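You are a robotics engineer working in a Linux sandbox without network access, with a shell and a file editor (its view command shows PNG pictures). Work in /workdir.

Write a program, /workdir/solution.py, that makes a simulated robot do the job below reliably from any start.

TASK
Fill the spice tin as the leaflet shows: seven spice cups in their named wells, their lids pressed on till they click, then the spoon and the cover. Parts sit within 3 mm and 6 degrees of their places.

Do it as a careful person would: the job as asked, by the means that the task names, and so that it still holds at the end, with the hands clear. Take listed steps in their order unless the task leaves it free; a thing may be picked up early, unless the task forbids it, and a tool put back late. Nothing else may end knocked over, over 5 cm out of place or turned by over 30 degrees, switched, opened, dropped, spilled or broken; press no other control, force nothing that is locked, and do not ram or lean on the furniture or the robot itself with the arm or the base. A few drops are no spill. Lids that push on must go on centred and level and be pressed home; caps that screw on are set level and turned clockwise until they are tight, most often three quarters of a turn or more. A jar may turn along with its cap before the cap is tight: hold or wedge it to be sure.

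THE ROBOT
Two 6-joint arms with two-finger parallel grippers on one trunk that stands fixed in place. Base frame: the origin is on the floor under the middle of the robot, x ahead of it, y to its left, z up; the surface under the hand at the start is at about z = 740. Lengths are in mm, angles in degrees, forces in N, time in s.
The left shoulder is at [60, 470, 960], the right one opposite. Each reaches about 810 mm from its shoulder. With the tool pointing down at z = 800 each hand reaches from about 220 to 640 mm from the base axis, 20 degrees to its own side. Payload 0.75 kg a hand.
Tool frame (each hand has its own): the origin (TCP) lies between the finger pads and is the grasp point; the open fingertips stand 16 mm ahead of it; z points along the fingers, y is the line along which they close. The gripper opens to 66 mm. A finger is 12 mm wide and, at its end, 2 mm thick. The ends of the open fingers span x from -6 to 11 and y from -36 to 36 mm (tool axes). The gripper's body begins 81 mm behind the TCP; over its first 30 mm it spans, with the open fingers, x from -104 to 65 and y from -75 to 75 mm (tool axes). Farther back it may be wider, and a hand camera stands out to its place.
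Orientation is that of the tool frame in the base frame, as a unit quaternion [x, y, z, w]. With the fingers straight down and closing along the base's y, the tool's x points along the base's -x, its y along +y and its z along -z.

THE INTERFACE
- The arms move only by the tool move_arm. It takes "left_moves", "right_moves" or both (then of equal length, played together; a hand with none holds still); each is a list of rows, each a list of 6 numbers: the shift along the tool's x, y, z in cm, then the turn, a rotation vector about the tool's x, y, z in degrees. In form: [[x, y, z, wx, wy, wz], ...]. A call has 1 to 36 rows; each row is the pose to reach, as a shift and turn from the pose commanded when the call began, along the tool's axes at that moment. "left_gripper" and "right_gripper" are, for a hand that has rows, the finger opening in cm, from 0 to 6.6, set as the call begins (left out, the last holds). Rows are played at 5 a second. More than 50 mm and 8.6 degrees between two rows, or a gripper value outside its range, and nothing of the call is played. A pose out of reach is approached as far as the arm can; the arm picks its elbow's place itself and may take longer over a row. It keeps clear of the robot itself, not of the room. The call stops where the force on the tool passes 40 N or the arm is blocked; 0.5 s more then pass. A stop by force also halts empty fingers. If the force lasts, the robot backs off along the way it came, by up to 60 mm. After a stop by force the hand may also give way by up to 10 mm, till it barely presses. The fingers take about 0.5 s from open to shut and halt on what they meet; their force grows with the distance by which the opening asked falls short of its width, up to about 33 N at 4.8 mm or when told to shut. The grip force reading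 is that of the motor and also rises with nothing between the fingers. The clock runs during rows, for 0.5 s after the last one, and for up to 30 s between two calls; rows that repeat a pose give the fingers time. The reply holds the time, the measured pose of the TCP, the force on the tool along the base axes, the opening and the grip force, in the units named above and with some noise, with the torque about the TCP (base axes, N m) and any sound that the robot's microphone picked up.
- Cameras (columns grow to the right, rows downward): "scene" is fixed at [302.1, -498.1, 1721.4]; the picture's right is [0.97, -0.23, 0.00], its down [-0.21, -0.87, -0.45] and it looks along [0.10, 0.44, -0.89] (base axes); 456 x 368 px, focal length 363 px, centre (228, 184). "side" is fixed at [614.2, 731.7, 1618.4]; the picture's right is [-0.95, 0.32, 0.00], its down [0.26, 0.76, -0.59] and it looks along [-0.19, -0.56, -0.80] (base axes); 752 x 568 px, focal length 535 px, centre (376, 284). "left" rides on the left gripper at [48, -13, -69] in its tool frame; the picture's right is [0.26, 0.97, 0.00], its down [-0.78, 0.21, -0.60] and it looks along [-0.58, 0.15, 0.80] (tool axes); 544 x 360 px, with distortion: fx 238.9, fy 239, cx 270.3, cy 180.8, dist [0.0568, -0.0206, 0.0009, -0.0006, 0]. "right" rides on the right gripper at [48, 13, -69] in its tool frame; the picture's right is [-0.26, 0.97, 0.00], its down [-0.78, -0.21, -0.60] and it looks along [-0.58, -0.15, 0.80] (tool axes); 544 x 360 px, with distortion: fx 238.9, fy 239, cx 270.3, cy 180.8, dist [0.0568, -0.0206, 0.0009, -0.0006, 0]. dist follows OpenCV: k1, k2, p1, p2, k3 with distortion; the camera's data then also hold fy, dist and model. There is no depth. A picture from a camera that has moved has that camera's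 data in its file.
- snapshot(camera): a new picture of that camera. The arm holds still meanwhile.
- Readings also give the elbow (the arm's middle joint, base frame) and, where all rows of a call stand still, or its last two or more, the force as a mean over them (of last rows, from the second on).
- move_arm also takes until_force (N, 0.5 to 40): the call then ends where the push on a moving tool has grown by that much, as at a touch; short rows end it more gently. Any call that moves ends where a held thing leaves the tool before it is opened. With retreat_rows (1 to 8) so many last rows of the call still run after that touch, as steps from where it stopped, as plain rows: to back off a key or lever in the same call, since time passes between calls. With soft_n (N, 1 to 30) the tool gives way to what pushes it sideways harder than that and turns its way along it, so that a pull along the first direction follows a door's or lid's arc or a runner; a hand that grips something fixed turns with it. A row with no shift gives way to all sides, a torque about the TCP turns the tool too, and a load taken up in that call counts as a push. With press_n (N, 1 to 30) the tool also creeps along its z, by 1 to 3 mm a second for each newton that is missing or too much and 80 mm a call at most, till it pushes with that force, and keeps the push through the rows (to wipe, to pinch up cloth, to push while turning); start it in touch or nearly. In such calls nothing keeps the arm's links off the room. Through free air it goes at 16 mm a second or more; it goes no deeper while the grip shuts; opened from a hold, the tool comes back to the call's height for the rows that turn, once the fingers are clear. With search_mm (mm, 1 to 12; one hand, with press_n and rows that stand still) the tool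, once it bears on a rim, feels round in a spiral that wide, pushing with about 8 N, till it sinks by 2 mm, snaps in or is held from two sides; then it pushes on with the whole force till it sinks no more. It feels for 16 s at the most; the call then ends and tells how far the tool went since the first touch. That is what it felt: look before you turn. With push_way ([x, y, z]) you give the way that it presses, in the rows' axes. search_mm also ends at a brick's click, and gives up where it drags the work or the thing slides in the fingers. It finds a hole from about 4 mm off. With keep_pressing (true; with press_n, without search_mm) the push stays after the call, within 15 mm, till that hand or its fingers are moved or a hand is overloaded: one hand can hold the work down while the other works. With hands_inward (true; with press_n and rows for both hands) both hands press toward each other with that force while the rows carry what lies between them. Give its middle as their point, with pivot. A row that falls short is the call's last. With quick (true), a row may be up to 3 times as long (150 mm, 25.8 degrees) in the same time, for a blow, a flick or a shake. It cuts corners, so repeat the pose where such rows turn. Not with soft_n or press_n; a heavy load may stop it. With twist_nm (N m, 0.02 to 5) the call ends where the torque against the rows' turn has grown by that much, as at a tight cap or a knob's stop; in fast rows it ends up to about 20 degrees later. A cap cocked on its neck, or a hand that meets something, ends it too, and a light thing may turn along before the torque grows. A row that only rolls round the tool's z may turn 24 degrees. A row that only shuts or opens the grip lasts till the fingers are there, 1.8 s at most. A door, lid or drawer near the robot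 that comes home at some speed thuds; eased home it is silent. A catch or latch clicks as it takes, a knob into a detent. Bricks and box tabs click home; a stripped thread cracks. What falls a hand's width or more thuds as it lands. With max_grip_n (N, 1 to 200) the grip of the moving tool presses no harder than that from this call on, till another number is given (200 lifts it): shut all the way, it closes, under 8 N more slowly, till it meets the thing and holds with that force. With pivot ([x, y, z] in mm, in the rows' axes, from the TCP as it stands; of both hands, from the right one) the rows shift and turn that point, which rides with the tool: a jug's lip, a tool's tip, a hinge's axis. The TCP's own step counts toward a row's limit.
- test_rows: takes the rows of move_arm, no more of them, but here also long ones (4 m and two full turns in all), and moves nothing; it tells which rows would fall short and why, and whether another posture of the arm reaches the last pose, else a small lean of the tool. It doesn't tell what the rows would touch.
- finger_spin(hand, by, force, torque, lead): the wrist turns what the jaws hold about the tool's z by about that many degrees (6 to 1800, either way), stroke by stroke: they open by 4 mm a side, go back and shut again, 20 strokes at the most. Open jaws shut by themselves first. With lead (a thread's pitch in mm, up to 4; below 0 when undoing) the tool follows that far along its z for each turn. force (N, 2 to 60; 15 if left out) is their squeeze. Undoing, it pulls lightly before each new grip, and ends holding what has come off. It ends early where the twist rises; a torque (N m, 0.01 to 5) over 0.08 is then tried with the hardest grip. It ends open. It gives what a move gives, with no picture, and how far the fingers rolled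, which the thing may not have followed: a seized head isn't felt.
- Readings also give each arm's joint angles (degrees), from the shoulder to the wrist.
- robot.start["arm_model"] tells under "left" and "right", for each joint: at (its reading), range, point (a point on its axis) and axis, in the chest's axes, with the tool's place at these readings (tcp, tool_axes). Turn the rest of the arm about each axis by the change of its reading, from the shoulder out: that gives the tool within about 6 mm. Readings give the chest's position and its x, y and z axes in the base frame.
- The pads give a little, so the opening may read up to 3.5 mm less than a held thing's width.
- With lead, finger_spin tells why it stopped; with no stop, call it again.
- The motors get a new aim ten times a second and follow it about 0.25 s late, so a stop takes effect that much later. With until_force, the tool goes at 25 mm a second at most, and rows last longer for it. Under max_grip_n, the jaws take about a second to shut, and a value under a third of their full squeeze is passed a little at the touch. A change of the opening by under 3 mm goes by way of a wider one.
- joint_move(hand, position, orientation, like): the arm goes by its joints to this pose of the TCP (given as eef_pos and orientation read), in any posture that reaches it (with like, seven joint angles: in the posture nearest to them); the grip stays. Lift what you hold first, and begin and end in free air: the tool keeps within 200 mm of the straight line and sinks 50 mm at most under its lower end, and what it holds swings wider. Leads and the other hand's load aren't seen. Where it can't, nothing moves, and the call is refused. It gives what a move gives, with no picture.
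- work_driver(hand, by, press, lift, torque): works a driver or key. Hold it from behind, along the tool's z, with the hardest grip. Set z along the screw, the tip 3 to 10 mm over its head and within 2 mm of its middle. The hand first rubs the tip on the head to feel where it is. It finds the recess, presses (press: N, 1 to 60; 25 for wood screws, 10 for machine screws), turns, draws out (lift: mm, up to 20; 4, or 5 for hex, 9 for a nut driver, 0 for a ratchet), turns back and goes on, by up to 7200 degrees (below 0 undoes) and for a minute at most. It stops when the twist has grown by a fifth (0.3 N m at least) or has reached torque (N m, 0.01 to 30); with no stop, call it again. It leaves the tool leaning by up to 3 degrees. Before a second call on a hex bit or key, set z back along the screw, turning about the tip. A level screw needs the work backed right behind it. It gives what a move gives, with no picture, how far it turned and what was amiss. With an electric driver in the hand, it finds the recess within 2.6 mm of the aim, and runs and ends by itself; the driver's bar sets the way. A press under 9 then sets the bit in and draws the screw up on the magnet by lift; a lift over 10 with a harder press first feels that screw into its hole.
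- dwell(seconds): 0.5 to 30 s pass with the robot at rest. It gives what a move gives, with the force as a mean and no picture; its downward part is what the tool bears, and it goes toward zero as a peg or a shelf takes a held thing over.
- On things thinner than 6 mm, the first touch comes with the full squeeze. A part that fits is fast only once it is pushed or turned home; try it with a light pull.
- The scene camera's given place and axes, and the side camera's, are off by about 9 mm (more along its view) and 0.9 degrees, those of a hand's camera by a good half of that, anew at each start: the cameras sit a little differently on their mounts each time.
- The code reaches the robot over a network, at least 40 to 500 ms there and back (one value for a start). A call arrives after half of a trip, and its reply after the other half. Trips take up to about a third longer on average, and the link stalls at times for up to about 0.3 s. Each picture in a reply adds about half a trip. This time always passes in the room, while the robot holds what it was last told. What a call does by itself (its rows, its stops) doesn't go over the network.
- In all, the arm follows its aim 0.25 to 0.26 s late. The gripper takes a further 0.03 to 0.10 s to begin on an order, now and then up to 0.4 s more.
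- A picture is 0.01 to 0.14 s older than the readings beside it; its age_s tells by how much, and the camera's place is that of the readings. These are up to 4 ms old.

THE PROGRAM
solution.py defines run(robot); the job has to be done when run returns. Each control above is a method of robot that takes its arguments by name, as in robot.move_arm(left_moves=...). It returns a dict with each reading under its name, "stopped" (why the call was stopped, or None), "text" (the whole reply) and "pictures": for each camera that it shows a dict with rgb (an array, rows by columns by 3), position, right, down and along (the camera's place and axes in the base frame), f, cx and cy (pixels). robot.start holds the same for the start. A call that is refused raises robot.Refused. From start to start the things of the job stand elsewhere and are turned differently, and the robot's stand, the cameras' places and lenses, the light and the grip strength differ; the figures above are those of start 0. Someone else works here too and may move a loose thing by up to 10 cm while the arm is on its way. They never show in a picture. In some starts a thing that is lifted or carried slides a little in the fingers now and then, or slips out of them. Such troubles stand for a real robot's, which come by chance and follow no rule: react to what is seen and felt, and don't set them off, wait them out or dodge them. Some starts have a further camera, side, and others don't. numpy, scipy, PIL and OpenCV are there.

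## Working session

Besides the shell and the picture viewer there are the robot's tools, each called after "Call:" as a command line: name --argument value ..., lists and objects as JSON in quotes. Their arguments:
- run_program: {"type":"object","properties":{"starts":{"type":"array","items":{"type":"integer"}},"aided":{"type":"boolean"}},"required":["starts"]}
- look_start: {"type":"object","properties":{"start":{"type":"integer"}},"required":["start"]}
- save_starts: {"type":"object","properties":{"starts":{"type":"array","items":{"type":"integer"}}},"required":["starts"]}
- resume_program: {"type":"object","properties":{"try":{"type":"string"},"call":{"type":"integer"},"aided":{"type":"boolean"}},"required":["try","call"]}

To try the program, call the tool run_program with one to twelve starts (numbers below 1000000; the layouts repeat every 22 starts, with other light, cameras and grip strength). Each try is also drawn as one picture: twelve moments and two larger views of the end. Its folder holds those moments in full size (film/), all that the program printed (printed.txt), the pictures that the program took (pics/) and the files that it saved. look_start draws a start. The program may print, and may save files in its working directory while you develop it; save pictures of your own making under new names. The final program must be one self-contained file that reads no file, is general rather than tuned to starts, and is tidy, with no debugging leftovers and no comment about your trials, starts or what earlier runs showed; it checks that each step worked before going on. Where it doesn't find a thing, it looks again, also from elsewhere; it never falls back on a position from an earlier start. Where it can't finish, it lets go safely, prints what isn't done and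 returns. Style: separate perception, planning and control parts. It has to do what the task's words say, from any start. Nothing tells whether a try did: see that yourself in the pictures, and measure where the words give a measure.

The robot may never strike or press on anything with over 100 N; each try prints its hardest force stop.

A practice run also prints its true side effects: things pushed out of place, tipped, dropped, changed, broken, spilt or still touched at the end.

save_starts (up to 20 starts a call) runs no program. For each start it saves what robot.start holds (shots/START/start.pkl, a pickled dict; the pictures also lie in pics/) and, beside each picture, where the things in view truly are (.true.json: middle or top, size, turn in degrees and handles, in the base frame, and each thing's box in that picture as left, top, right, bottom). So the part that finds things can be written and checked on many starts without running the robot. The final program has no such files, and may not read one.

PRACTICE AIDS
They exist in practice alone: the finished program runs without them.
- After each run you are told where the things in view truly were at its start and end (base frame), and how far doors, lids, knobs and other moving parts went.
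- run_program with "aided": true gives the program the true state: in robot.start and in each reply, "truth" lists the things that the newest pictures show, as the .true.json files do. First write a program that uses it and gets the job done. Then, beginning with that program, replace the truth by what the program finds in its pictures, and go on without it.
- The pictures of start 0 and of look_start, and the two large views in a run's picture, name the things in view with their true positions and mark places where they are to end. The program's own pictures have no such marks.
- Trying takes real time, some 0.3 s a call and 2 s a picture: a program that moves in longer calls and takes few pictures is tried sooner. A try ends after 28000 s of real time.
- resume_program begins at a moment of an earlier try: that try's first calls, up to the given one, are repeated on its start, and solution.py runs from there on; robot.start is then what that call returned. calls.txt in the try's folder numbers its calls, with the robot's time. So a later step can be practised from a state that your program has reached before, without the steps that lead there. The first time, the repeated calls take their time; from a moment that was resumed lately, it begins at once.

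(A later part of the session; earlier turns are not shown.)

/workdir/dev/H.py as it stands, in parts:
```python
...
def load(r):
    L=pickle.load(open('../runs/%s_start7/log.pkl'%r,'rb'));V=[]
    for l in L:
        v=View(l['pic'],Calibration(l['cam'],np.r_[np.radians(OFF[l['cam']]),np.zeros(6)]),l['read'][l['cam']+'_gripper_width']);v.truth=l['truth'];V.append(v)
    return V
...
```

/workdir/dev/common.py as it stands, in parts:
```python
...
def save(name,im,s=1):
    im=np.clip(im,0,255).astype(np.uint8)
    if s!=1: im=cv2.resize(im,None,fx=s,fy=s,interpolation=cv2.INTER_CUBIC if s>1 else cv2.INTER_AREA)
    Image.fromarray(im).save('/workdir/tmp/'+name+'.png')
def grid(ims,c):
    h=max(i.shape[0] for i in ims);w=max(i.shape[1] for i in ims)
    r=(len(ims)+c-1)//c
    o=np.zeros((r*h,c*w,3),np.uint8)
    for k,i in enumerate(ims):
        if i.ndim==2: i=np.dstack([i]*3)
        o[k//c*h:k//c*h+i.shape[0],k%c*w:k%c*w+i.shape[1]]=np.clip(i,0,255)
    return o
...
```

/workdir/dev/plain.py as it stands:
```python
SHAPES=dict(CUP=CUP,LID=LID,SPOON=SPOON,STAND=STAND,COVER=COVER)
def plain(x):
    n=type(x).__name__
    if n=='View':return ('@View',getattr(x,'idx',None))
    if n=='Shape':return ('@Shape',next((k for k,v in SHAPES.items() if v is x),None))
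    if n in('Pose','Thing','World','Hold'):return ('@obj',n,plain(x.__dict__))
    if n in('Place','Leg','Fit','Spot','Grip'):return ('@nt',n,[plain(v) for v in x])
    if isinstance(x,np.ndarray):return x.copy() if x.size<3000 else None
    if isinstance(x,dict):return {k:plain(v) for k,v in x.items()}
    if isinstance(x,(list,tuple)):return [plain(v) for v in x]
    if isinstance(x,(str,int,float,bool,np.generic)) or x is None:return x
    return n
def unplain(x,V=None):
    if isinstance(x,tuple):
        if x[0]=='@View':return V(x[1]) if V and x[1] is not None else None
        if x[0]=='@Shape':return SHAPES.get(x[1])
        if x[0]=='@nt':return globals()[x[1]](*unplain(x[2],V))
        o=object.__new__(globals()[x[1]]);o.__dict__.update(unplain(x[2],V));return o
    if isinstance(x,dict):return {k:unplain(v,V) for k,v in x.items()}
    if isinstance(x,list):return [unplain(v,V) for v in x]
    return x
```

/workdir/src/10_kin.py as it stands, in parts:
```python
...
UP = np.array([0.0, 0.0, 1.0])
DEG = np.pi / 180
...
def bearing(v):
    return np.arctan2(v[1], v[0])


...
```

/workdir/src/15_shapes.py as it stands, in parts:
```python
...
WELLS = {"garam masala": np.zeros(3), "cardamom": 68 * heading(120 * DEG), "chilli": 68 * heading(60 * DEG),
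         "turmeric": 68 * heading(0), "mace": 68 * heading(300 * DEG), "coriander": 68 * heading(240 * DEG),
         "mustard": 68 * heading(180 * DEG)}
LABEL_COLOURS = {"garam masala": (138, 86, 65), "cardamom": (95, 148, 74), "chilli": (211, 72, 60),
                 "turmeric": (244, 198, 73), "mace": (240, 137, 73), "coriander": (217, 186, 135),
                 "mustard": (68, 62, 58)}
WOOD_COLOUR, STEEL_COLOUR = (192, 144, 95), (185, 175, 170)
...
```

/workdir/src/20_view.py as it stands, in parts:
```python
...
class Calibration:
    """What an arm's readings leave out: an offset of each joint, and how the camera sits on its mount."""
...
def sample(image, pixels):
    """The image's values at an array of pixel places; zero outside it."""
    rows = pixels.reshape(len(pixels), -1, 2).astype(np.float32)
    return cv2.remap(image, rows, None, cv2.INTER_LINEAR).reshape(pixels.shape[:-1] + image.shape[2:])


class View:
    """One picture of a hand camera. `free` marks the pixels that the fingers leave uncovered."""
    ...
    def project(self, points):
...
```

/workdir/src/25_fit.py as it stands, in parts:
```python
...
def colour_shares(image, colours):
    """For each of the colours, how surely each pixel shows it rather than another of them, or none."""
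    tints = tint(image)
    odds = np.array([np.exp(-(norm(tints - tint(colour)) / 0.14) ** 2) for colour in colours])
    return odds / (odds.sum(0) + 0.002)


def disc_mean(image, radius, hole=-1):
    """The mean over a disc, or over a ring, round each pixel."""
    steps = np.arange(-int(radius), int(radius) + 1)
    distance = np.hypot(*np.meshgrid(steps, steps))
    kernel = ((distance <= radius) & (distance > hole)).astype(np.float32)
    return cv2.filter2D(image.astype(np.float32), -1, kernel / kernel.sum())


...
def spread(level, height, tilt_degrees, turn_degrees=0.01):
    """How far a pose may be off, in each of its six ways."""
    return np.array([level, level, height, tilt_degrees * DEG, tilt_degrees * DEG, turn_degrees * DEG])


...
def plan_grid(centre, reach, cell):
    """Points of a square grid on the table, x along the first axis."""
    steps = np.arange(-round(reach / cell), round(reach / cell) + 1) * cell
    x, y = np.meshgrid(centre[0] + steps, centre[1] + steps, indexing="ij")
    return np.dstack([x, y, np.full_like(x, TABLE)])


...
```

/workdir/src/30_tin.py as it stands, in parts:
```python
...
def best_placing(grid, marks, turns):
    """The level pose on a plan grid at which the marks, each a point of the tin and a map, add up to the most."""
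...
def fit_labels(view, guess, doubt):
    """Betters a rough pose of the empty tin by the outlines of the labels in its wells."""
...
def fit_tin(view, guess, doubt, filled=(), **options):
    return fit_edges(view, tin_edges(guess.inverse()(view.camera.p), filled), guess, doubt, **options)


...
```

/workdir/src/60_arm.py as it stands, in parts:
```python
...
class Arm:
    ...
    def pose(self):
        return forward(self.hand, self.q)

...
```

```bash
cd /workdir && cat src/35_spot.py src/40_world.py src/65_scout.py
```

```text
# ======================================================================================================================
# Perception: the loose parts
# ======================================================================================================================

SPICE_TINTS = {"garam masala": (0.41, 0.30, 1.65), "cardamom": (-0.08, 0.53, 1.76), "chilli": (0.90, 0.19, 1.68),
               "turmeric": (0.18, 0.85, 1.81), "mace": (0.52, 0.62, 1.74), "coriander": (0.20, 0.44, 1.82),
               "mustard": (0.17, 0.04, 1.57), "black salt": (0.14, -0.01, 1.9), "poppy seed": (0.01, 0.07, 1.93)}

Spot = namedtuple("Spot", "score point")


def tint_at(views, points):
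    """The typical tint at the points, over the views that show them."""
    shown = [sample(v.image, v.project(points))[plain_sight(v, points, v.free, 1.3)] for v in views]
    return np.median(tint(np.vstack(shown)), axis=0) if sum(map(len, shown)) else np.zeros(3)


def plain_sight(view, points, free, slant=0.9):
    """Which points a view shows uncovered and from well above."""
    rays = view.camera.p - points
    return (sample(free, view.project(points)) > 0.99) & (norm(rays[..., :2]) < slant * rays[..., 2])


class Table:
    """The table top: its tint in each hand's camera, and its outline."""

    def __init__(self, tints, views, centre):
        self.tints, self.grid = tints, plan_grid(centre, 800, 8.0)
        seen = np.array([plain_sight(view, self.grid, view.free, 1.3) for view in views])
        bare = np.array([sample(self.bare(view), view.project(self.grid)) for view in views])
        self.seen, self.bare_share = seen.any(0), np.sum(bare * seen, 0) / np.maximum(seen.sum(0), 1)
        points = self.grid[largest_patch(self.bare_share > 0.5)]
        self.outline = points[cv2.convexHull(points[:, :2].astype(np.float32), returnPoints=False).ravel()]

    def bare(self, view):
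        """How much each pixel looks like the table, from 0 to 1. Sheen may pale the table part of the way to grey."""
        own = self.tints[view.calibration.hand][:2]
        paler, change = -unit(own), tint(cv2.GaussianBlur(view.image, (0, 0), 0.7))[..., :2] - own
        off = np.maximum(change @ paler, abs(change @ [paler[1], -paler[0]]))
        return np.clip((0.2 - off) / 0.06, 0, 1).astype(np.float32)

    def backs(self, view, grid):
        """Which points of a level grid the view shows against the table."""
        corners = sight_line(self.outline, view.camera.p, grid[0, 0, 2]) - grid[0, 0]
        corners = np.round(corners[:, 1::-1] / (grid[1, 0, 0] - grid[0, 0, 0])).astype(np.int32)
        return cv2.fillPoly(np.zeros(grid.shape[:2], np.float32), [corners], 1)

    def from_edge(self, point):
        return cv2.pointPolygonTest(self.outline[:, :2].astype(np.float32), (float(point[0]), float(point[1])), True)


def spot(view, shape, table, around, reach, least=0.2):
    """The places within `reach` of a point where the view seems to show this shape standing on the table."""
    cell = np.clip(norm(view.camera.p - at_height(around, shape.rings[0][1])) / 260, 0.6, 1.3)
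    cell *= 1.8 if shape is COVER else 1
    grid, bare = plan_grid(around, reach + shape.radius + 25, cell), table.bare(view) * view.free
    score = ring_map(view, grid, shape.rings, view.free)
    for inner, outer, height, against, in_favour in shape.patches:
        pixels = view.project(grid + UP * height)
        counts = table.backs(view, grid + UP * height) if in_favour > against else 1
        seen, share = (disc_mean(sample(image, pixels) * counts, outer / cell, inner / cell)
                       for image in (view.free, bare))
        score = score * np.clip((share / np.maximum(seen, 0.01) - against) / (in_favour - against), 0, 1)
    rays = view.camera.p - grid
    score *= (norm((grid - around)[..., :2]) < reach) & (norm(rays[..., :2]) < 1.1 * rays[..., 2])
    peaks = (score > least) & (score == maximum_filter(score, int(12 / cell)))
    points = grid[peaks]
    scores = score[peaks] * [min(0.6 + table.from_edge(point) / 25, 1) for point in points]
    return sorted((s for s in map(Spot, scores, points) if s.score > least), key=lambda s: -s.score)


def spot_in_all(views, shape, table):
    """The places that the views agree on, the surest first."""
    seen = [spot(v, shape, table, v.camera.p, v.camera.p[2] - TABLE) for v in views]
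    rated, kept = [], []
    for candidate in itertools.chain(*seen):
        outline = candidate.point + circles(shape.rings)[:, 0]
        votes = [max([s.score for s in spots if norm(s.point - candidate.point) < 9], default=0) for spots in seen]
        voters = sum(vote > 0 or plain_sight(v, outline, v.free).mean() > 0.9 for v, vote in zip(views, votes))
        rated.append(Spot((sum(votes) + 0.3 * candidate.score) / (voters + 0.8), candidate.point))
    for candidate in sorted(rated, key=lambda s: -s.score):
        if all(norm(candidate.point - other.point) > 1.7 * shape.radius for other in kept):
            kept.append(candidate)
    return kept


def spice_tint(views, foot):
    """The tint of a cup's spice. Beyond 0.9 a yellow's depth tells more of the camera than of the spice."""
    surface = foot + np.vstack([ring(20) * radius for radius in (5, 10, 14)]) + UP * 38
    return np.minimum(tint_at(views, surface), [np.inf, 0.9, np.inf])


def fit_part(view, shape, foot, reach, rises=(0,), doubt=spread(2, 2, 0.01), free=None):
    """Fits an upright part whose foot is within `reach` of a point, and higher by about one of the `rises`."""
    free = view.free if free is None else free
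    size = max(radius for radius, _ in shape.rings)
    grid = plan_grid(foot, reach + size + 4, 0.5 + size / 200) + UP * (foot[2] - TABLE)
    scores = np.array([ring_map(view, grid + UP * rise, shape.rings, free) for rise in rises])
    k, i, j = np.unravel_index(np.argmax(np.where(norm(grid - foot) <= reach, scores, -9)), scores.shape)
    return fit_edges(view, circles(shape.rings), Pose(grid[i, j] + UP * rises[k]), doubt, free, (1.5, 1, 0.6, 0.4))


def pinpoint(view, shape, foot, within):
    """Just where a part stands, if that is near a point; or None."""
    fit = fit_part(view, shape._replace(rings=shape.rings + shape.faint_rings), foot, 40, doubt=spread(3, 1, 0.01))
    return np.r_[fit.pose.p[:2], foot[2]] if fit.support > 0.3 and norm(fit.pose.p - foot) < within else None


def spot_fallen_cup(views, colour, table, grid, vacant):
    """Seeks a cup on its side where a plan grid is vacant, by the label round its upper half and the steel below.

    Gives the level pose under its middle, with x toward its mouth; or None.
    """
    way, images, marks = tint(colour) - tint(STEEL_COLOUR), [], []
    for view in views:
        label = np.clip(3 * (tint(view.image) - tint(STEEL_COLOUR)) @ way / (way @ way) - 1, 0, 1)
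        images.append(np.dstack([label, 1 - label]) * (1 - table.bare(view))[..., None])

    def label_and_steel(height):
        points = grid + UP * height
        seen = np.array([plain_sight(view, points, view.free) * table.backs(view, points) for view in views])[..., None]
        shown = np.array([sample(image, view.project(points)) for image, view in zip(images, views)])
        return np.moveaxis(np.sum(shown * seen, 0) / np.maximum(seen.sum(0), 1), -1, 0) * vacant

    for around in np.arange(-60, 61, 20) * DEG:
        label, steel = label_and_steel(CUP.radius * (1 + np.cos(around)))
        strips = (((1, 4, 14, 17), label - steel / 2), ((-5,), steel - label), ((-11, -18), steel / 2),
                  ((-26,), -(label + steel) / 2))
        marks += [([x, CUP.radius * np.sin(around), 0], scores) for along, scores in strips for x in along]
    beside = -sum(label_and_steel(CUP.radius)) / 2
    marks += [([x, y, 0], beside) for x in range(-16, 17, 8) for y in (-33, 33)]
    match, pose = best_placing(grid, marks, np.arange(0, 360, 5) * DEG)
    return pose if match > 17 else None


def bowl_bearing(view, foot):
    """The way that the spoon's bowl is widest, from a view straight down on it and its wooden stand."""
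    grid = plan_grid(foot, 21, 0.5) + UP * 6
    wood = tint_at([view], foot + ring(40) * 19.5 + UP * 6)
    steel = tint(sample(view.image, view.project(grid)))[..., 0] < wood[0] - 0.22
    points = grid[largest_patch(steel & (norm((grid - foot)[..., :2]) < 20))][:, :2]
    return bearing(np.linalg.eigh(np.cov(points.T))[1][:, 1]) if len(points) > 200 else None


def socket_is_filled(view, tin):
    """The empty socket's hole is much darker than its brim."""
    hole, brim = (np.median(sample(view.image, view.project(tin(SOCKET + ring(24) * radius + UP * 39))).mean(-1))
                  for radius in (2.5, 7))
    return hole > 0.65 * brim


def seen_past(view, shape, part):
    """The pixels that a held part leaves free. Lids and the cover are mostly of glass."""
    pose, knob = view.tool @ part, shape.solids[-1]
    if shape is COVER:
        window = view.free - view.without(pose(ring(40) * 93 + UP * 70))
        return window * view.without(pose(cylinder(knob[0], 24) + UP * 70))
    return view.without(pose(cylinder(knob[0] + 1, knob[1])))


def fit_held(view, shape, part):
    """Measures anew the pose of a part in the fingers (in the tool frame), as it may slide or swivel between them."""
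    if shape is SPOON:
        return part
    top = UP * shape.height
    foot = (view.tool @ part)(top) - top
    if shape is LID:      # its knob stands clear of the fingers, but is too small to show a height or a tilt
        fit = fit_part(view, shape, foot, 4, doubt=spread(3, 0.01, 0.01), free=np.ones_like(view.free))
    else:
        fit = fit_part(view, shape, foot, 6, rises=(-9, -6, -3, 0, 3), doubt=spread(3, 3, 5))
    return view.tool.inverse() @ fit.pose if fit.support > 0.5 else part


# ======================================================================================================================
# Perception: what stands where
# ======================================================================================================================

@dataclass(eq=False)
class Thing:
    name: str
    shape: Shape
    foot: np.ndarray
    tint: np.ndarray = None       # of a cup's spice
    facing: float = None          # the bearing of the spoon's width, or of the mouth of a cup that has fallen over
    in_place: bool = False

    def __str__(self):
        return self.name + " cup" if self.shape is CUP else self.name


class World:
    """The table as last seen, and how far the tin is filled."""

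    def __init__(self):
        self.tin = None
        self.things = []              # those that stand on the table
        self.filled, self.lidded = [], []
        self.has_spoon = self.has_cover = False
        self.table = None
        self.leaflet = None           # the x of its lower edge and the y of its ends

    def all_of(self, shape):
        return [thing for thing in self.things if thing.shape is shape]

    def named(self, name):
        return next((thing for thing in self.things if thing.name == name), None)

    def missing(self):
        names = [name for name in [*WELLS, "spoon", "cover"] if not self.named(name)]
        return names + ["lid"] * (len(WELLS) - len(self.all_of(LID)))

    def undone(self):
        return (["the %s cup is not in its well" % name for name in WELLS if name not in self.filled]
                + ["the %s cup has no lid on" % name for name in WELLS if name not in self.lidded]
                + ["the spoon is not in its socket"] * (not self.has_spoon)
                + ["the cover is not on"] * (not self.has_cover))

    def room_at(self, points, but=None):
        """The distance from a point, or from each of many, to the nearest thing on the table."""
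        discs = [(self.tin.p, TIN_RADIUS)] + [(t.foot, t.shape.radius) for t in self.things if t is not but]
        return np.min([norm((points - foot)[..., :2]) - radius for foot, radius in discs], axis=0)

    def solids(self):
        """Upright rings (x, y, mean radius, half thickness, top) that enclose all that is on the table."""
        stacks = [(thing.foot, thing.shape.solids) for thing in self.things]
        stacks += [(self.tin.p, [(TIN_RADIUS, TRAY_TOP)]), (self.tin(SOCKET), [(10, 74 if self.has_spoon else 40)])]
        stacks += [(self.tin(WELLS[name] + UP * WELL_FLOOR), CUP.solids) for name in self.filled]
        stacks += [(self.tin(WELLS[name] + UP * LID_SEAT), LID.solids) for name in self.lidded]
        return np.array([[*foot[:2], 0, radius, foot[2] + height] for foot, stack in stacks for radius, height in stack]
                        + [[*self.tin.p[:2], RIM_RADIUS, RIM.radius, TABLE + RIM.height]])

    def take_up(self, thing):
        self.things.remove(thing)
        if thing.shape is SPOON and not self.named("stand"):
            self.things.append(Thing("stand", STAND, thing.foot))

    def set_down(self, thing, foot, in_place=False):
        """Unless it is in its place, the spoon is taken to be back in its stand."""
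        thing.foot, thing.in_place = foot, in_place
        if thing.shape is SPOON and not in_place:
            stand = self.named("stand")
            thing.foot, thing.facing = stand.foot, None
            self.things.remove(stand)
        if not in_place:
            self.things.append(thing)

    def take_stock(self, views, table_tints):
        """Finds the table, the parts and the leaflet in a set of views."""
        self.table, self.things = Table(table_tints, views, self.tin.p), []
        kinds = (("cover", COVER, 1, 0.35), ("other", CUP, 12, 0.45), ("spoon", SPOON, 1, 0.6), ("lid", LID, 7, 0.4))
        found = [(s.score, s.point, *kind) for kind in kinds for s in spot_in_all(views, kind[1], self.table)]
        for score, foot, name, shape, count, least in sorted(found, key=lambda f: (f[2] != "cover", -f[0])):
            if score > least and len(self.all_of(shape)) < count and self.room_at(foot) > shape.radius - 12:
                self.things.append(Thing(name, shape, foot, spice_tint(views, foot)))
        self.name_cups()
        self.find_leaflet()

    def name_cups(self):
        cups, names = self.all_of(CUP)[:len(SPICE_TINTS)], list(SPICE_TINTS)
        unlike = np.reshape([[norm(cup.tint - SPICE_TINTS[name]) for name in names] for cup in cups], (-1, len(names)))
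        for i, j in zip(*linear_sum_assignment(np.minimum(unlike, 0.4) ** 2)):
            if unlike[i, j] < min(0.4, unlike[i].min() + 0.1):
                cups[i].name = names[j]

    def find_leaflet(self):
        """It stands behind the tin, where no table shows."""
        grid = self.table.grid
        offset = grid - self.tin.p
        behind = (offset[..., 0] > TIN_RADIUS) & (offset[..., 0] < 300) & (abs(offset[..., 1]) < 400)
        for thing in self.things:
            behind &= norm(grid - thing.foot) > thing.shape.radius + 20
        paper = grid[largest_patch(behind & (self.table.bare_share < 0.2)) & self.table.seen]
        if len(paper) < 60:
            paper = self.tin.p + np.array([[150, -250, 0], [150, 250, 0]])
        front = paper[paper[:, 0] < paper[:, 0].min() + 70]
        self.leaflet = front[:, 0].min() - 4, front[:, 1].min() - 4, front[:, 1].max() + 4

    def sighting(self, thing, view, reach):
        """Where a view shows the thing, within `reach` of its last place; or None."""
        spots = spot(view, thing.shape, self.table, thing.foot, reach, least=0.35 if reach < 30 else 0.65)
        return next((s.point for s in spots if self.could_be(thing, s.point, [view])), None)

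    def locate(self, thing, views):
        """Tells whether the views show a thing anywhere, and takes note of where. A cup may have fallen over."""
        spots = spot_in_all(views, thing.shape, self.table)
        score, foot = next((s for s in spots if self.could_be(thing, s.point, views)), (0, None))
        if thing.shape is CUP and score < 0.55 and views:
            grid = plan_grid(thing.foot, 360, 2.0)
            pose = spot_fallen_cup(views, LABEL_COLOURS[thing.name], self.table, grid, self.room_at(grid, thing) > -3)
            if pose:
                thing.foot, thing.facing = pose.p, bearing(pose.R[:, 0])
                return True
        if score > 0.4:
            thing.foot, thing.facing = foot, None
        return score > 0.4

    def follow_changes(self, view):
        """Takes note of things that a view shows to have been moved."""
        for thing in self.things:
            in_sight = plain_sight(view, thing.foot + circles(thing.shape.rings)[:, 0], view.free).mean() > 0.6
            if in_sight and self.sighting(thing, view, 10) is None:
                foot = self.sighting(thing, view, 125)
                thing.foot = thing.foot if foot is None else foot

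    def could_be(self, thing, foot, views):
        """Whether a part of the thing's shape, seen at this place, is that very thing."""
        if self.room_at(foot, but=thing) < thing.shape.radius - 20:
            return False
        seen = spice_tint(views, foot)
        return thing.shape is not CUP or min(self.all_of(CUP), key=lambda cup: norm(cup.tint - seen)) is thing


# ======================================================================================================================
# Control: looking about
# ======================================================================================================================

class Rig:
    """The two arms. One works at a time, while the other rests out of its way."""

    def __init__(self, robot):
        self.arms = {hand: Arm(robot, hand) for hand in HANDS}
        self.arm = self.arms["left"]

    def rest(self):
        self.arm.get_in_step()
        self.arm.travel(rest_pose(self.arm.hand), opening=66)

    def use(self, hand):
        if hand != self.arm.hand:
            self.rest()
            self.arm = self.arms[hand]
        self.arm.get_in_step()
        return self.arm


class Scout:
    """Carries the hand cameras over the table and keeps the world up to date."""

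    def __init__(self, rig, world):
        self.rig, self.world = rig, world
        self.last_view = {}

    def look_from(self, hand, pose):
        arm = self.rig.use(hand)
        arm.travel(pose, opening=66)
        self.last_view[hand] = arm.look()
        return self.last_view[hand]

    def seek_tin(self, hand):
        """Looks from one place after another until the tin shows. Gives that view and its fit."""
        for y, x in itertools.product((60, -40, 160), (450, 380, 520)):
            pose = swung(hand, np.array([x, y + SIDE[hand] * 110, 1010.0]), 15 * DEG, 35 * DEG)
            if reachable(hand, pose):
                view = self.look_from(hand, pose)
                fit = find_tin(view, [x + 70, y], 280)
                if fit:
                    return view, fit
        raise Setback("the tin is not to be seen")

    def calibrate_arm(self, hand):
        """Calibrates an arm by views of the tin. Gives the tin's pose and those views."""
        for count in (7, 8, 10):
            view, fit = self.seek_tin(hand)
            views = [view] + [self.look_from(hand, pose) for pose in calibration_poses(view, fit.pose.p, count)]
            fits = [fit] + [find_tin(v, fit.pose.p, 150) for v in views[1:]]
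            tin, agreeing = calibrate(view.calibration, [pair for pair in zip(views, fits) if pair[1]])
            if agreeing >= 6:
                return tin, refreshed(views)
        raise Setback("the views of the %s camera don't agree" % hand)

    def survey(self, hand, centre, points, earlier, count, height):
        """Views of those of the points that lie within a hand's range."""
        points = points[norm((points - shoulder(hand))[:, :2]) < 780] + 20 * UP
        if not len(points):
            return []
        poses = survey_poses(self.last_view[hand], centre, points, earlier, count, height)
        return [self.look_from(hand, pose) for pose in poses]

    def survey_side(self, hand, centre, earlier, height):
        points = centre + np.array([[x, SIDE[hand] * y, 0] for x in range(-290, 260, 36) for y in range(0, 600, 40)])
        return self.survey(hand, centre, points, earlier, 6, height)

    def get_bearings(self):
        """Calibrates both arms and looks for the parts. Tells whether all were found."""
        world, tins, table_tints, views = self.world, {}, {}, []
        for hand in reversed(HANDS):
            tins[hand], own = self.calibrate_arm(hand)
            table_tints[hand] = tint_at(own, tins[hand].p + ring(60) * 145)
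            views += own + self.survey_side(hand, tins[hand].p, own, 260)
        world.tin = levelled(match_waists({hand: arm.calibration for hand, arm in self.rig.arms.items()}, tins))
        world.take_stock(refreshed(views), table_tints)
        for hand, height in (("left", 210), ("right", 210), ("right", 300), ("left", 300)):
            if world.missing():
                views += self.survey_side(hand, world.tin.p, views, height)
                world.take_stock(views, table_tints)
        return not world.missing()

    def find_tin_again(self):
        world = self.world
        for hand in sorted(HANDS, key=lambda hand: hand != self.rig.arm.hand):
            views = self.survey(hand, world.tin.p, plan_grid(world.tin.p, 180, 30.0).reshape(-1, 3), [], 3, 220)
            fits = [fit for fit in (track_tin(view, world.tin, world.filled, view.free) for view in views) if fit]
            if fits:
                world.tin = levelled(max(fits, key=lambda fit: fit.support * fit.seen).pose)
                return
        raise Impasse("the tin is not to be found")

    def find_again(self, thing):
        """Looks for a thing ever farther from where it was last known to be."""
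        world, views = self.world, []
        near, far = sorted(HANDS, key=lambda hand: norm(thing.foot - shoulder(hand)))
        for hand, reach, count, height in ((near, 120, 3, 190), (far, 200, 3, 230), (near, 700, 8, 260),
                                           (far, 700, 8, 260)):
            points = plan_grid(thing.foot, reach, 30.0).reshape(-1, 3)
            points = points[[world.table.from_edge(point) > -40 for point in points]]
            views += self.survey(hand, world.tin.p, points, views, count, height)
            if world.locate(thing, views):
                return
        raise Impasse("the %s is not to be found" % thing)

    def measure_bowl(self, spoon):
        """Finds which way the spoon faces in its stand."""
        hands = sorted(HANDS, key=lambda hand: norm(spoon.foot - shoulder(hand)))
        hand, pose = overhead_pose({hand: self.rig.arms[hand].calibration.mount for hand in hands}, spoon.foot)
        if hand is None:
            raise Impasse("the spoon is out of reach")
        view = self.look_from(hand, pose)
        foot = self.world.sighting(spoon, view, 125)
        if foot is None:
            self.find_again(spoon)
        else:
            spoon.foot, spoon.facing = foot, bowl_bearing(view, foot) if norm(foot - spoon.foot) < 20 else None
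```

```bash
cd /workdir && cat src/70_job.py; cat dev/S.py
```

```text
# ======================================================================================================================
# Control: the job
# ======================================================================================================================

class Job:
    HOPS = ((0, 0), (0, 0), (2, 0), (-2, 0), (0, 2), (0, -2), (4, 0), (-4, 0))      # along and across the pads

    def __init__(self, robot):
        self.rig, self.world = Rig(robot), World()
        self.scout = Scout(self.rig, self.world)
        self.hold = None
        self.troubled = False      # by a setback not yet recovered from

    @property
    def arm(self):
        return self.rig.arm

    def fill_tin(self):
        world = self.world
        if not self.persist(self.scout.get_bearings, 2):
            raise Impasse("not found: " + (", ".join(world.missing()) if world.tin else "tin"))
        for name in WELLS:
            self.bring(world.named(name), cup_place(name))
            world.filled.append(name)
        for _ in WELLS:
            lid, name = Planner(world).next_lid(self.arm.hand)
            self.bring(lid, lid_place(name))
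            world.lidded.append(name)
        self.bring(world.named("spoon"), SPOON_PLACE)
        world.has_spoon = True
        self.bring(world.named("cover"), COVER_PLACE)
        world.has_cover = True

    def persist(self, step, times):
        """Repeats a step until it tells of success, and recovers from its setbacks. Tells whether that came about."""
        for _ in range(times):
            try:
                if self.troubled:
                    self.recover()
                self.troubled = False
                if step():
                    return True
            except Setback as setback:
                print("Setback: %s." % setback)
                self.troubled = True
        return False

    def bring(self, thing, place):
        """Gets a thing to its place, by as many legs and tries as that takes."""
        def advance():
            if thing.in_place:
                return self.check(thing, place)
            if self.hold:
                self.put()
            else:
                self.fetch(thing, place)
            return False

        if not self.persist(advance, 24):
            raise Impasse("the %s won't go to its place" % thing)

    def fetch(self, thing, place):
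        """Plans the thing's next leg and takes hold of it, unless something else has to be done first."""
        if thing.shape is SPOON and thing.facing is None:
            self.scout.measure_bowl(thing)
            return
        if thing.shape is CUP and thing.facing is not None:
            self.stand_up(thing)
            return
        leg = Planner(self.world).route(thing, place)
        if leg.cost == np.inf:
            self.tow(thing, place)
        elif self.close_in(thing, leg):
            self.hold = Hold(thing, leg, self.grasp(thing, leg))
            self.arm.load = thing.shape.grip.weight
            self.world.take_up(thing)

    def close_in(self, thing, leg):
        """Looks at a thing from over its grip, and tells whether it stands where the leg was planned for."""
        pose, planned = grip_pose(thing.shape, thing.foot, leg.pick_head, leg.lean), thing.foot
        view = self.scout.look_from(leg.hand, aloft(pose.shifted(UP * HOVER)))
        self.world.follow_changes(view)
        foot = pinpoint(view, thing.shape, thing.foot, 20)
        if foot is None:
            self.scout.find_again(thing)
        else:
            thing.foot = foot
        if foot is None or norm(foot - planned) > 15:
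            thing.facing = None
            return False
        return Planner(self.world).stance_cost(leg.hand, thing.shape, foot, leg.pick_head, leg.lean,
                                               thing.shape.grip.wide) < np.inf

    def grasp(self, thing, leg):
        """From over a thing: takes a close look at it, and takes hold of it. Gives its pose in the tool frame."""
        arm, shape, grip = self.arm, thing.shape, thing.shape.grip
        arm.line(grip_pose(shape, thing.foot + UP * (shape.height - grip.tip + 17), leg.pick_head, leg.lean),
                 opening=grip.wide)
        foot = pinpoint(arm.look(), shape, thing.foot, 8)
        if foot is None:
            raise Setback("the %s is not where it was" % thing)
        thing.foot = foot
        self.pinch(shape, grip_pose(shape, foot, leg.pick_head, leg.lean))
        part = arm.pose.inverse() @ Pose(thing.foot)
        return part.shifted([0, -part(UP * (grip.tip + grip.depth))[1], 0])

    def pinch(self, shape, pose):
        """Lowers the open fingers round a shape and shuts them."""
        arm, grip = self.arm, shape.grip
        arm.settle(pose.shifted(UP * (shape.height - grip.tip + 5)), 1.5)
        if arm.lower(pose, slack=5.5) > 5:
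            raise Setback("the fingers met something on their way down")
        arm.relax()
        arm.set_fingers(0, grip.squeeze)
        if not grip.held[0] < arm.opening < grip.held[1]:
            raise Setback("the fingers got no proper hold")

    def stand_up(self, cup):
        """Looks how a fallen cup has come to rest, and turns it unless it stands by now."""
        self.scout.find_again(cup)
        if cup.facing is None:
            return
        turn = Planner(self.world).righting(cup)
        if turn.cost == np.inf:
            raise Impasse("the %s has fallen over where it can't be taken" % cup)
        arm = self.rig.use(turn.hand)
        arm.travel(aloft(turn.start), opening=66)
        self.pinch(FALLEN_CUP, turn.start)
        arm.travel(turn.end.shifted(UP * 15))
        arm.lower(turn.end)
        cup.foot = at_height(turn.end.p, 0)
        self.let_go(FALLEN_CUP.grip)

    def tow(self, thing, place):
        """Pulls the tin by its rim to where a thing's place is within reach."""
        slide = Planner(self.world).towing(thing, place)
        if slide.cost == np.inf:
            raise Impasse("the %s or its place is out of reach" % thing)
        leg, planned = slide.leg, self.world.tin(slide.leg.place.foot)
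        view = self.scout.look_from(leg.hand, aloft(grip_pose(RIM, planned, leg.pick_head, leg.lean)))
        foot = self.look_at_tin(view, view.free)(leg.place.foot)
        if norm(foot - planned) < 10:
            self.arm.line(grip_pose(RIM, foot + UP * 50, leg.pick_head, leg.lean), opening=RIM.grip.wide)
            self.pinch(RIM, grip_pose(RIM, foot, leg.pick_head, leg.lean))
            start = self.arm.pose
            self.arm.drag(slide.shift)
            self.world.tin = self.world.tin.shifted((self.arm.pose.p - start.p) * [1, 1, 0])
            self.let_go(RIM.grip)
            view = self.arm.look()
            self.look_at_tin(view, view.free)

    def look_at_tin(self, view, free):
        """Brings the tin's pose up to date, stepping back if too little of it shows. Gives it just as it was seen."""
        arm, world = self.arm, self.world
        fit = track_tin(view, world.tin, world.filled, free)
        if fit is None:
            path = [arm.q] + vantage_path(view, free, world.tin.p)
            arm.follow(path)
            fit = track_tin(arm.look(), world.tin, world.filled, free)
            arm.follow(path[::-1])
        if fit is None:
            if self.hold:
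                self.set_aside()
            self.scout.find_tin_again()
            raise Setback("the tin was lost from sight")
        world.tin = levelled(fit.pose)
        return fit.pose

    def take_aim(self):
        """Measures the held thing and its place in one picture. Gives the tool's pose that joins the two."""
        hold, view = self.hold, self.arm.look()
        shape, place = hold.thing.shape, hold.leg.place
        hold.part = fit_held(view, shape, hold.part)
        free = seen_past(view, shape, hold.part)
        foot = self.look_at_tin(view, free)(place.foot) if place.in_tin else place.foot
        if place.in_tin and shape is LID:
            seat = UP * (LID_SEAT - WELL_FLOOR)
            cup = fit_part(view, CUP, foot - seat, 2, doubt=spread(1, 0.5, 0.01), free=free)
            foot = cup.pose(seat) if cup.support > 0.7 and cup.seen > 0.3 else foot
        return hold.tool_at(foot)

    def put(self):
        """Carries the held thing to the end of its leg, seats it there and lets it go.

        What does not go in is set aside for a fresh grip; a lid soon, as the pressing may tilt it in the fingers.
        """
        hold, arm, planner = self.hold, self.arm, Planner(self.world)
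        thing, place = hold.thing, hold.leg.place
        foot = planner.foot_of(place)
        end = hold.tool_at(foot)
        arm.follow(planner.carry_path(arm.hand, arm.pose, end, arm.opening, hold.corners()))
        for hop in self.HOPS[:2] if thing.shape is LID else self.HOPS:
            if not self.holds():
                raise Setback("the %s slipped out of the fingers" % thing)
            goal = self.take_aim()
            if norm((goal.p - end.p)[:2]) > 8:
                raise Setback("the %s did not arrive over its place" % thing)
            goal = goal.shifted(rot_z(hold.leg.put_head)[:, :2] @ hop)
            arm.settle(goal.shifted(UP * (place.entry + 4)), 1 if place.entry else 3, hold.part.p)
            if self.seat(goal):
                self.world.set_down(thing, np.r_[(arm.pose @ hold.part).p[:2], foot[2]], place.in_tin)
                self.hold = None
                self.let_go(thing.shape.grip)
                return
            arm.relax()
            arm.line(goal.shifted(UP * (place.entry + 20)), step=8)
        if place.in_tin:
            self.set_aside()
        raise Setback("the %s does not go in" % thing)

    def seat(self, goal):
        """Lowers the held thing and presses it home: a lid until it clicks. Tells whether it went in."""
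        arm, place = self.arm, self.hold.leg.place
        arm.sounds.clear()
        short = arm.lower(goal.shifted(-UP))
        if place.in_tin and self.hold.thing.shape is LID:
            for force in (4, 4, 4, 4, 4, 4):
                clicked = arm.heard("snap")
                arm.press(force)
                if clicked:
                    break
            return arm.heard("snap")
        if short > 3:
            arm.press(3)
            short = arm.lower(goal.shifted(-UP))
        return short < max(6, place.entry / 2)

    def let_go(self, grip):
        self.arm.load = 0
        self.arm.relax()
        self.arm.set_fingers(grip.loose)
        self.arm.line(aloft(self.arm.pose.shifted(UP * 50)), step=15)
        self.arm.set_fingers(66)

    def check(self, thing, place):
        """Looks whether a thing that was let go sits in its place. If not, it is to be fetched again."""
        view, shape = self.arm.look(), thing.shape
        tin = self.world.tin if shape is COVER else self.look_at_tin(view, view.free)
        foot = tin(place.foot)
        if shape is LID:
            return True      # its click has told that it is home
        if shape is SPOON:
            seated = socket_is_filled(view, tin)
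        else:
            fit = fit_part(view, shape, foot, 8, rises=(0, 5, 10), doubt=spread(3, 3, 3))
            seated = fit.support > 0.55 and norm(fit.pose.p - foot) < 4 and tilt_of(fit.pose) * shape.radius < 2.5
            foot = fit.pose.p if fit.support > 0.55 else at_height(foot, 0)
        if not seated:
            self.world.set_down(thing, foot)
        return seated

    def holds(self):
        low, high = self.hold.thing.shape.grip.held
        return low - 2 < self.arm.opening < high + 2

    def set_aside(self):
        self.hold.leg = Planner(self.world).parking(self.hold)
        self.put()

    def recover(self):
        """After a setback: gets the hand into free air, finds what it has lost, and plans anew for what it holds."""
        arm = self.arm
        lost = self.hold.thing if self.hold and not self.holds() else None
        if lost:
            self.world.set_down(lost, at_height(arm.pose.p, 0))
            self.hold, arm.load = None, 0
        arm.relax()
        if not self.hold:
            arm.set_fingers(min(arm.opening + 10, 66))
        arm.line(aloft(arm.pose), step=12, learn=False)
        arm.get_in_step()
        if lost:
            self.scout.find_again(lost)
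        elif self.hold:
            planner, place = Planner(self.world), self.hold.leg.place
            leg = planner.onward(self.hold, place) if place.in_tin else NO_LEG
            self.hold.leg = leg if leg.cost < np.inf else planner.parking(self.hold)

    def stand_down(self):
        """Puts down what is held and takes the hand away."""
        if self.hold:
            self.set_aside()
        self.rig.rest()
        return True


def run(robot):
    job = Job(robot)
    for stage in (job.fill_tin, lambda: job.persist(job.stand_down, 4)):
        try:
            stage()
        except (Impasse, robot.Refused) as trouble:
            print("Giving up: %s." % trouble)
    print("Not done: " + "; ".join(job.world.undone()) if job.world.undone() else "The tin is filled and covered.")
import glob,pickle,time,sys
from common import save,grid,truth,start
for _f in sorted(glob.glob('/workdir/src/*.py')):exec(compile(open(_f).read(),_f,'exec'))
np.set_printoptions(precision=2,suppress=True,linewidth=200)
def draw(v,edges,s=2,box=None,free=None):
    im=v.image*(.6+.4*(v.free if free is None else free)[...,None]);im=cv2.resize(im,None,fx=s,fy=s,interpolation=2).clip(0,255).astype(np.uint8)
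    if len(edges):
        for u in v.project(edges[:,0] if edges.ndim==3 else edges):
            x,y=np.round((u+.5)*s-.5).astype(int)
            if 0<=x<im.shape[1] and 0<=y<im.shape[0]:im[y,x]=(255,0,255) ; im[y:y+1+(s>2),x:x+1+(s>2)]=(255,0,255)
    if box is not None:
        c,h=box;u=v.project(c);im=cv2.getRectSubPix(im,(int(2*h*s),int(2*h*s)),(float(round(u[0]*s))+.5,float(round(u[1]*s))+.5))
    return im
def data(pat='012_*'):
    for f in sorted(glob.glob('/workdir/runs/%s/log.pkl'%pat),key=lambda f:int(f.split('start')[1].split('/')[0])):
        L,T,E,tin=pickle.load(open(f,'rb'));C={h:Calibration(h,E[h]) for h in HANDS};V=[]
        for l in L:v=View(l['pic'],C[l['hand']],l['opening']);v.tag=l['tag'];v.truth=l['truth'];v.hand=l['hand'];V.append(v)
        yield int(f.split('start')[1].split('/')[0]),V,T,Pose(*tin)
exec(open('/workdir/dev/plain.py').read())
class Log:
    def __init__(s,name):
        s.name=name;d=pickle.load(open('/workdir/runs/%s/ev.pkl'%name,'rb'));s.ev,s.pics=d['ev'],d['pics'];s.C={h:Calibration(h,d['errors'][h]) for h in HANDS}
    def view(s,i):
        l=s.pics[i];p=dict(l['pic']);p['rgb']=cv2.imdecode(np.frombuffer(p['rgb'],np.uint8),1);v=View(p,s.C[l['hand']],l['opening']);v.truth=l['truth'];v.idx=i;v.hand=l['hand'];return v
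    def events(s,name):
        for e in s.ev:
            if e['name']==name:yield unplain(e,s.view)
def logs(pat):
    for f in sorted(glob.glob('/workdir/runs/%s/ev.pkl'%pat)):yield Log(f.split('/')[-2])
```

```bash
cd /workdir && cat runs/025_start159/calls.txt | cut -c1-110 | awk '{printf "%s | ", $0} NR%3==0{print ""}' | cut -c1-260 | head -50; cat runs/025_start159/pics/044_left.json; cat dev/common.py; sed -n '/^def calibration_poses/,/^def survey/p' src/50_paths.py
```

```text
1 0.8 s joint_move | 2 6.7 s move_arm | 3 7.6 s joint_move | 
4 12.5 s move_arm | 5 12.7 s snapshot | 6 15.7 s move_arm | 
7 15.9 s snapshot | 8 18.5 s move_arm | 9 18.6 s snapshot | 
10 21.4 s move_arm | 11 21.6 s snapshot | 12 24.1 s move_arm | 
13 24.3 s snapshot | 14 26.9 s move_arm | 15 27.0 s snapshot | 
16 30.2 s move_arm | 17 30.4 s snapshot | 18 32.4 s move_arm | 
19 32.5 s snapshot | 20 36.9 s move_arm | 21 37.0 s snapshot | 
22 39.6 s move_arm | 23 39.8 s snapshot | 24 43.3 s move_arm | 
25 43.5 s snapshot | 26 48.5 s move_arm | 27 48.7 s snapshot | 
28 50.8 s move_arm | 29 51.0 s snapshot | 30 53.4 s move_arm | 
31 53.5 s snapshot | 32 56.7 s move_arm | 33 60.2 s move_arm | 
34 60.4 s snapshot | 35 62.4 s move_arm | 36 62.6 s snapshot | 
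37 65.1 s move_arm | 38 65.2 s snapshot | 39 67.7 s move_arm | 
40 67.8 s snapshot | 41 69.9 s move_arm | 42 70.1 s snapshot | 
43 72.7 s move_arm | 44 72.9 s snapshot | 45 75.9 s move_arm | 
46 76.1 s snapshot | 47 78.1 s move_arm | 48 78.2 s snapshot | 
49 80.7 s move_arm | 50 80.9 s snapshot | 51 82.2 s move_arm | 
52 83.0 s move_arm | 53 83.9 s move_arm | 54 87.0 s move_arm | 
55 91.5 s move_arm | 56 91.8 s snapshot | 57 95.0 s move_arm | 
58 95.1 s snapshot | 59 97.9 s move_arm | 60 98.0 s snapshot | 
61 101.0 s move_arm | 62 101.2 s snapshot | 63 103.9 s move_arm | 
64 104.1 s snapshot | 65 106.9 s move_arm | 66 107.0 s snapshot | 
67 110.2 s move_arm | 68 110.3 s snapshot | 69 117.1 s move_arm | 
70 117.3 s snapshot | 71 122.6 s move_arm | 72 122.8 s snapshot | 
73 128.3 s move_arm | 74 128.5 s snapshot | 75 130.4 s move_arm | 
76 130.6 s snapshot | 77 132.8 s move_arm | 78 133.0 s snapshot | 
79 135.2 s move_arm | 80 135.6 s snapshot | 81 138.1 s move_arm | 
82 138.3 s snapshot | 83 141.1 s move_arm | 84 144.5 s move_arm | 
85 144.7 s snapshot | 86 146.8 s move_arm | 87 147.0 s snapshot | 
88 149.5 s move_arm | 89 149.6 s snapshot | 90 152.1 s move_arm | 
91 152.2 s snapshot | 92 155.2 s move_arm | 93 155.3 s snapshot | 
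94 157.9 s move_arm | 95 158.1 s snapshot | 96 161.2 s move_arm | 
97 161.4 s snapshot | 98 164.2 s move_arm | 99 164.3 s snapshot | 
100 167.1 s move_arm | 101 167.3 s snapshot | 102 169.9 s move_arm | 
103 170.1 s snapshot | 104 175.2 s move_arm | 105 175.4 s snapshot | 
106 183.0 s move_arm | 107 183.2 s snapshot | 108 185.3 s move_arm | 
109 185.5 s snapshot | 110 187.9 s move_arm | 111 188.1 s snapshot | 
112 190.6 s move_arm | 113 190.7 s snapshot | 114 192.8 s move_arm | 
115 193.0 s snapshot | 116 195.7 s move_arm | 117 195.8 s snapshot | 
118 198.9 s move_arm | 119 199.0 s snapshot | 120 201.1 s move_arm | 
121 201.3 s snapshot | 122 203.8 s move_arm | 123 204.0 s snapshot | 
124 205.2 s move_arm | 125 206.1 s move_arm | 126 206.9 s move_arm | 
127 210.0 s move_arm | 
{"position": [459.9, 176.3, 1094.1], "right": [-0.641, -0.753, 0.1486], "down": [-0.7553, 0.6533, 0.0526], "along": [-0.1366, -0.0786, -0.9875], "f": 238.9, "cx": 270.3, "cy": 180.8, "fy": 239.0, "dist": [0.0568, -0.0206, 0.0009, -0.0006, 0], "model": "radial", "age_s": 0.121}import pickle,json,glob,os,numpy as np,cv2
from PIL import Image
def start(n): return pickle.load(open(f'/workdir/shots/{n}/start.pkl','rb'))
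def truth(n):
    out=[]
    for f in glob.glob(f'/workdir/shots/{n}/pics/*.true.json'):
        for t in json.load(open(f))['things']:
            if not any(t['name']==o['name'] and t.get('centre')==o.get('centre') for o in out): out.append(t)
    return out
def save(name,im,s=1):
    im=np.clip(im,0,255).astype(np.uint8)
    if s!=1: im=cv2.resize(im,None,fx=s,fy=s,interpolation=cv2.INTER_CUBIC if s>1 else cv2.INTER_AREA)
    Image.fromarray(im).save('/workdir/tmp/'+name+'.png')
def grid(ims,c):
    h=max(i.shape[0] for i in ims);w=max(i.shape[1] for i in ims)
    r=(len(ims)+c-1)//c
    o=np.zeros((r*h,c*w,3),np.uint8)
    for k,i in enumerate(ims):
        if i.ndim==2: i=np.dstack([i]*3)
        o[k//c*h:k//c*h+i.shape[0],k%c*w:k%c*w+i.shape[1]]=np.clip(i,0,255)
    return o
def proj(p,P):
    P=np.asarray(P,float)-p['position']
    x=P@p['right'];y=P@p['down'];z=P@p['along']
    x=x/z;y=y/z
    if 'dist' in p:
        k1,k2,p1,p2,k3=p['dist'];r=x*x+y*y;g=1+k1*r+k2*r*r+k3*r**3
        x,y=x*g+2*p1*x*y+p2*(r+2*x*x),y*g+p1*(r+2*y*y)+2*p2*x*y
    return np.stack([p['f']*x+p['cx'],p.get('fy',p['f'])*y+p['cy']],-1)
def top(p,c,half,z,res=1.):
    a=np.arange(-half,half,res)
    Y,X=np.meshgrid(c[1]-a,c[0]-a)
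    uv=proj(p,np.dstack([X,Y,np.full_like(X,z)])).astype(np.float32)
    return cv2.remap(p['rgb'],uv[...,0],uv[...,1],cv2.INTER_CUBIC)
def calibration_poses(view, centre, count):
    """Poses that show the tin, and between them tell the most about the arm's errors."""
    hand, marks, options = view.calibration.hand, at_height(centre, 15) + np.vstack([ring(12) * 100, ring(6) * 55]), []
    for v in lookouts(view, centre, range(-100, 260, 50), (150, 210, 280)):
        ray = v.camera.p - at_height(centre, 15)
        if sample(v.free, v.project(marks)).mean() > 0.8 and norm(ray[:2]) < 0.9 * ray[2]:
            seen = v.camera.inverse() @ Pose(centre)
            J = slopes(lambda x: Pose(centre).step_to(Calibration(hand, x).camera(v.q) @ seen), view.calibration.errors)
            J = J * CALIBRATION_DOUBT / (POSTURE_NOISE[:, None] * max(1, norm(ray) / 220) ** 2)
            options.append((v, J.T @ J))
    known, chosen = np.eye(12), []
    for _ in range(min(count, len(options))):
        v, gain = options.pop(np.argmin([np.trace(np.linalg.inv(known + gain)) for _, gain in options]))
        known += gain
        chosen.append(v)
    return shortest_round(view.tool, chosen)
```

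```bash
cd /workdir
cat > dev/P.py <<'E'
from S import *
import json,os
from PIL import Image
def pic(f):
    p=json.load(open(f[:-4]+'.json'));p['rgb']=np.array(Image.open(f).convert('RGB'));return p
def files(run,hand):
    return [f for f in sorted(glob.glob('/workdir/runs/%s/pics/*_%s.png'%(run,hand))) if not f.endswith('000_%s.png'%hand)]
def view(f,C=None,opening=66):
    hand='left' if 'left' in f.split('/')[-1] else 'right'
    return View(pic(f),C or Calibration(hand),opening)
E
cd dev && cat > t30.py <<'E'
from P import *
L=files('025_start159','left');R=files('025_start159','right')
save('a',grid([pic(f)['rgb'] for f in L[:4]+R[:2]],2))
for f in L[:9]+R[:8]:
    v=view(f);around=[520,60];reach=280
    cell, doubt = 3.0, spread(30, 20, 5, 10)
    g = plan_grid(around, reach + 70, cell)
    pixels, shares = v.project(g + UP * 10), colour_shares(v.image, [*LABEL_COLOURS.values(), WOOD_COLOUR])
    marks = [(well, disc_mean(sample((share - 0.25) * v.free, pixels), 24 / cell)) for well, share in zip(WELLS.values(), shares)]
    match, guess = best_placing(g, marks, np.arange(0, 360, 5) * DEG)
    fit = fit_tin(v, fit_labels(v, fit_labels(v, guess, doubt), doubt), doubt)
    print(f[-14:],round(match,2),guess.p,round(bearing(guess.R[:,0])/DEG),round(fit.support,2),round(fit.seen,2),fit.pose.p)
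E
python t30.py
```

```text
s/044_left.png 0.72 [238. 105. 740.] -120 0.16 0.31 [244.38 101.03 748.19]
s/046_left.png 0.53 [472. 309. 740.] 20 0.31 0.15 [474.2  309.02 755.07]
s/048_left.png 0.58 [238. 108. 740.] -140 0.17 0.27 [245.56 120.8  740.22]
s/051_left.png 0.73 [238.  45. 740.] -120 0.14 0.38 [234.57  41.61 724.75]
s/053_left.png 0.66 [634. -45. 740.] -80 0.37 0.24 [653.9  -46.07 726.96]
s/056_left.png 0.48 [238.  48. 740.] -140 0.11 0.27 [251.61  45.   737.32]
s/058_left.png 0.47 [238. 174. 740.] -115 0.33 0.29 [249.69 160.45 727.35]
s/061_left.png 0.46 [553.   3. 740.] -85 0.26 0.29 [539.88  -2.28 729.46]
s/063_left.png 0.55 [259. 150. 740.] -165 0.34 0.27 [276.04 154.55 732.6 ]
/007_right.png 2.72 [583.   9. 740.] 180 0.69 0.79 [585.37   7.6  736.34]
/009_right.png 3.29 [583.   6. 740.] 180 0.71 0.86 [584.12   8.46 732.1 ]
/012_right.png 2.53 [580.  12. 740.] 180 0.7 0.81 [581.68  12.32 735.07]
/014_right.png 3.23 [577.  15. 740.] 180 0.69 0.91 [576.2   14.2  734.65]
/017_right.png 3.25 [577.   9. 740.] 180 0.72 0.96 [573.92  11.63 726.65]
/019_right.png 2.7 [574.   3. 740.] 180 0.74 0.88 [573.32  10.39 724.23]
/022_right.png 1.59 [559.   3. 740.] 180 0.73 0.81 [565.79  11.22 727.05]
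/024_right.png 2.4 [559.   3. 740.] -175 0.8 0.96 [564.45  10.52 724.85]
```

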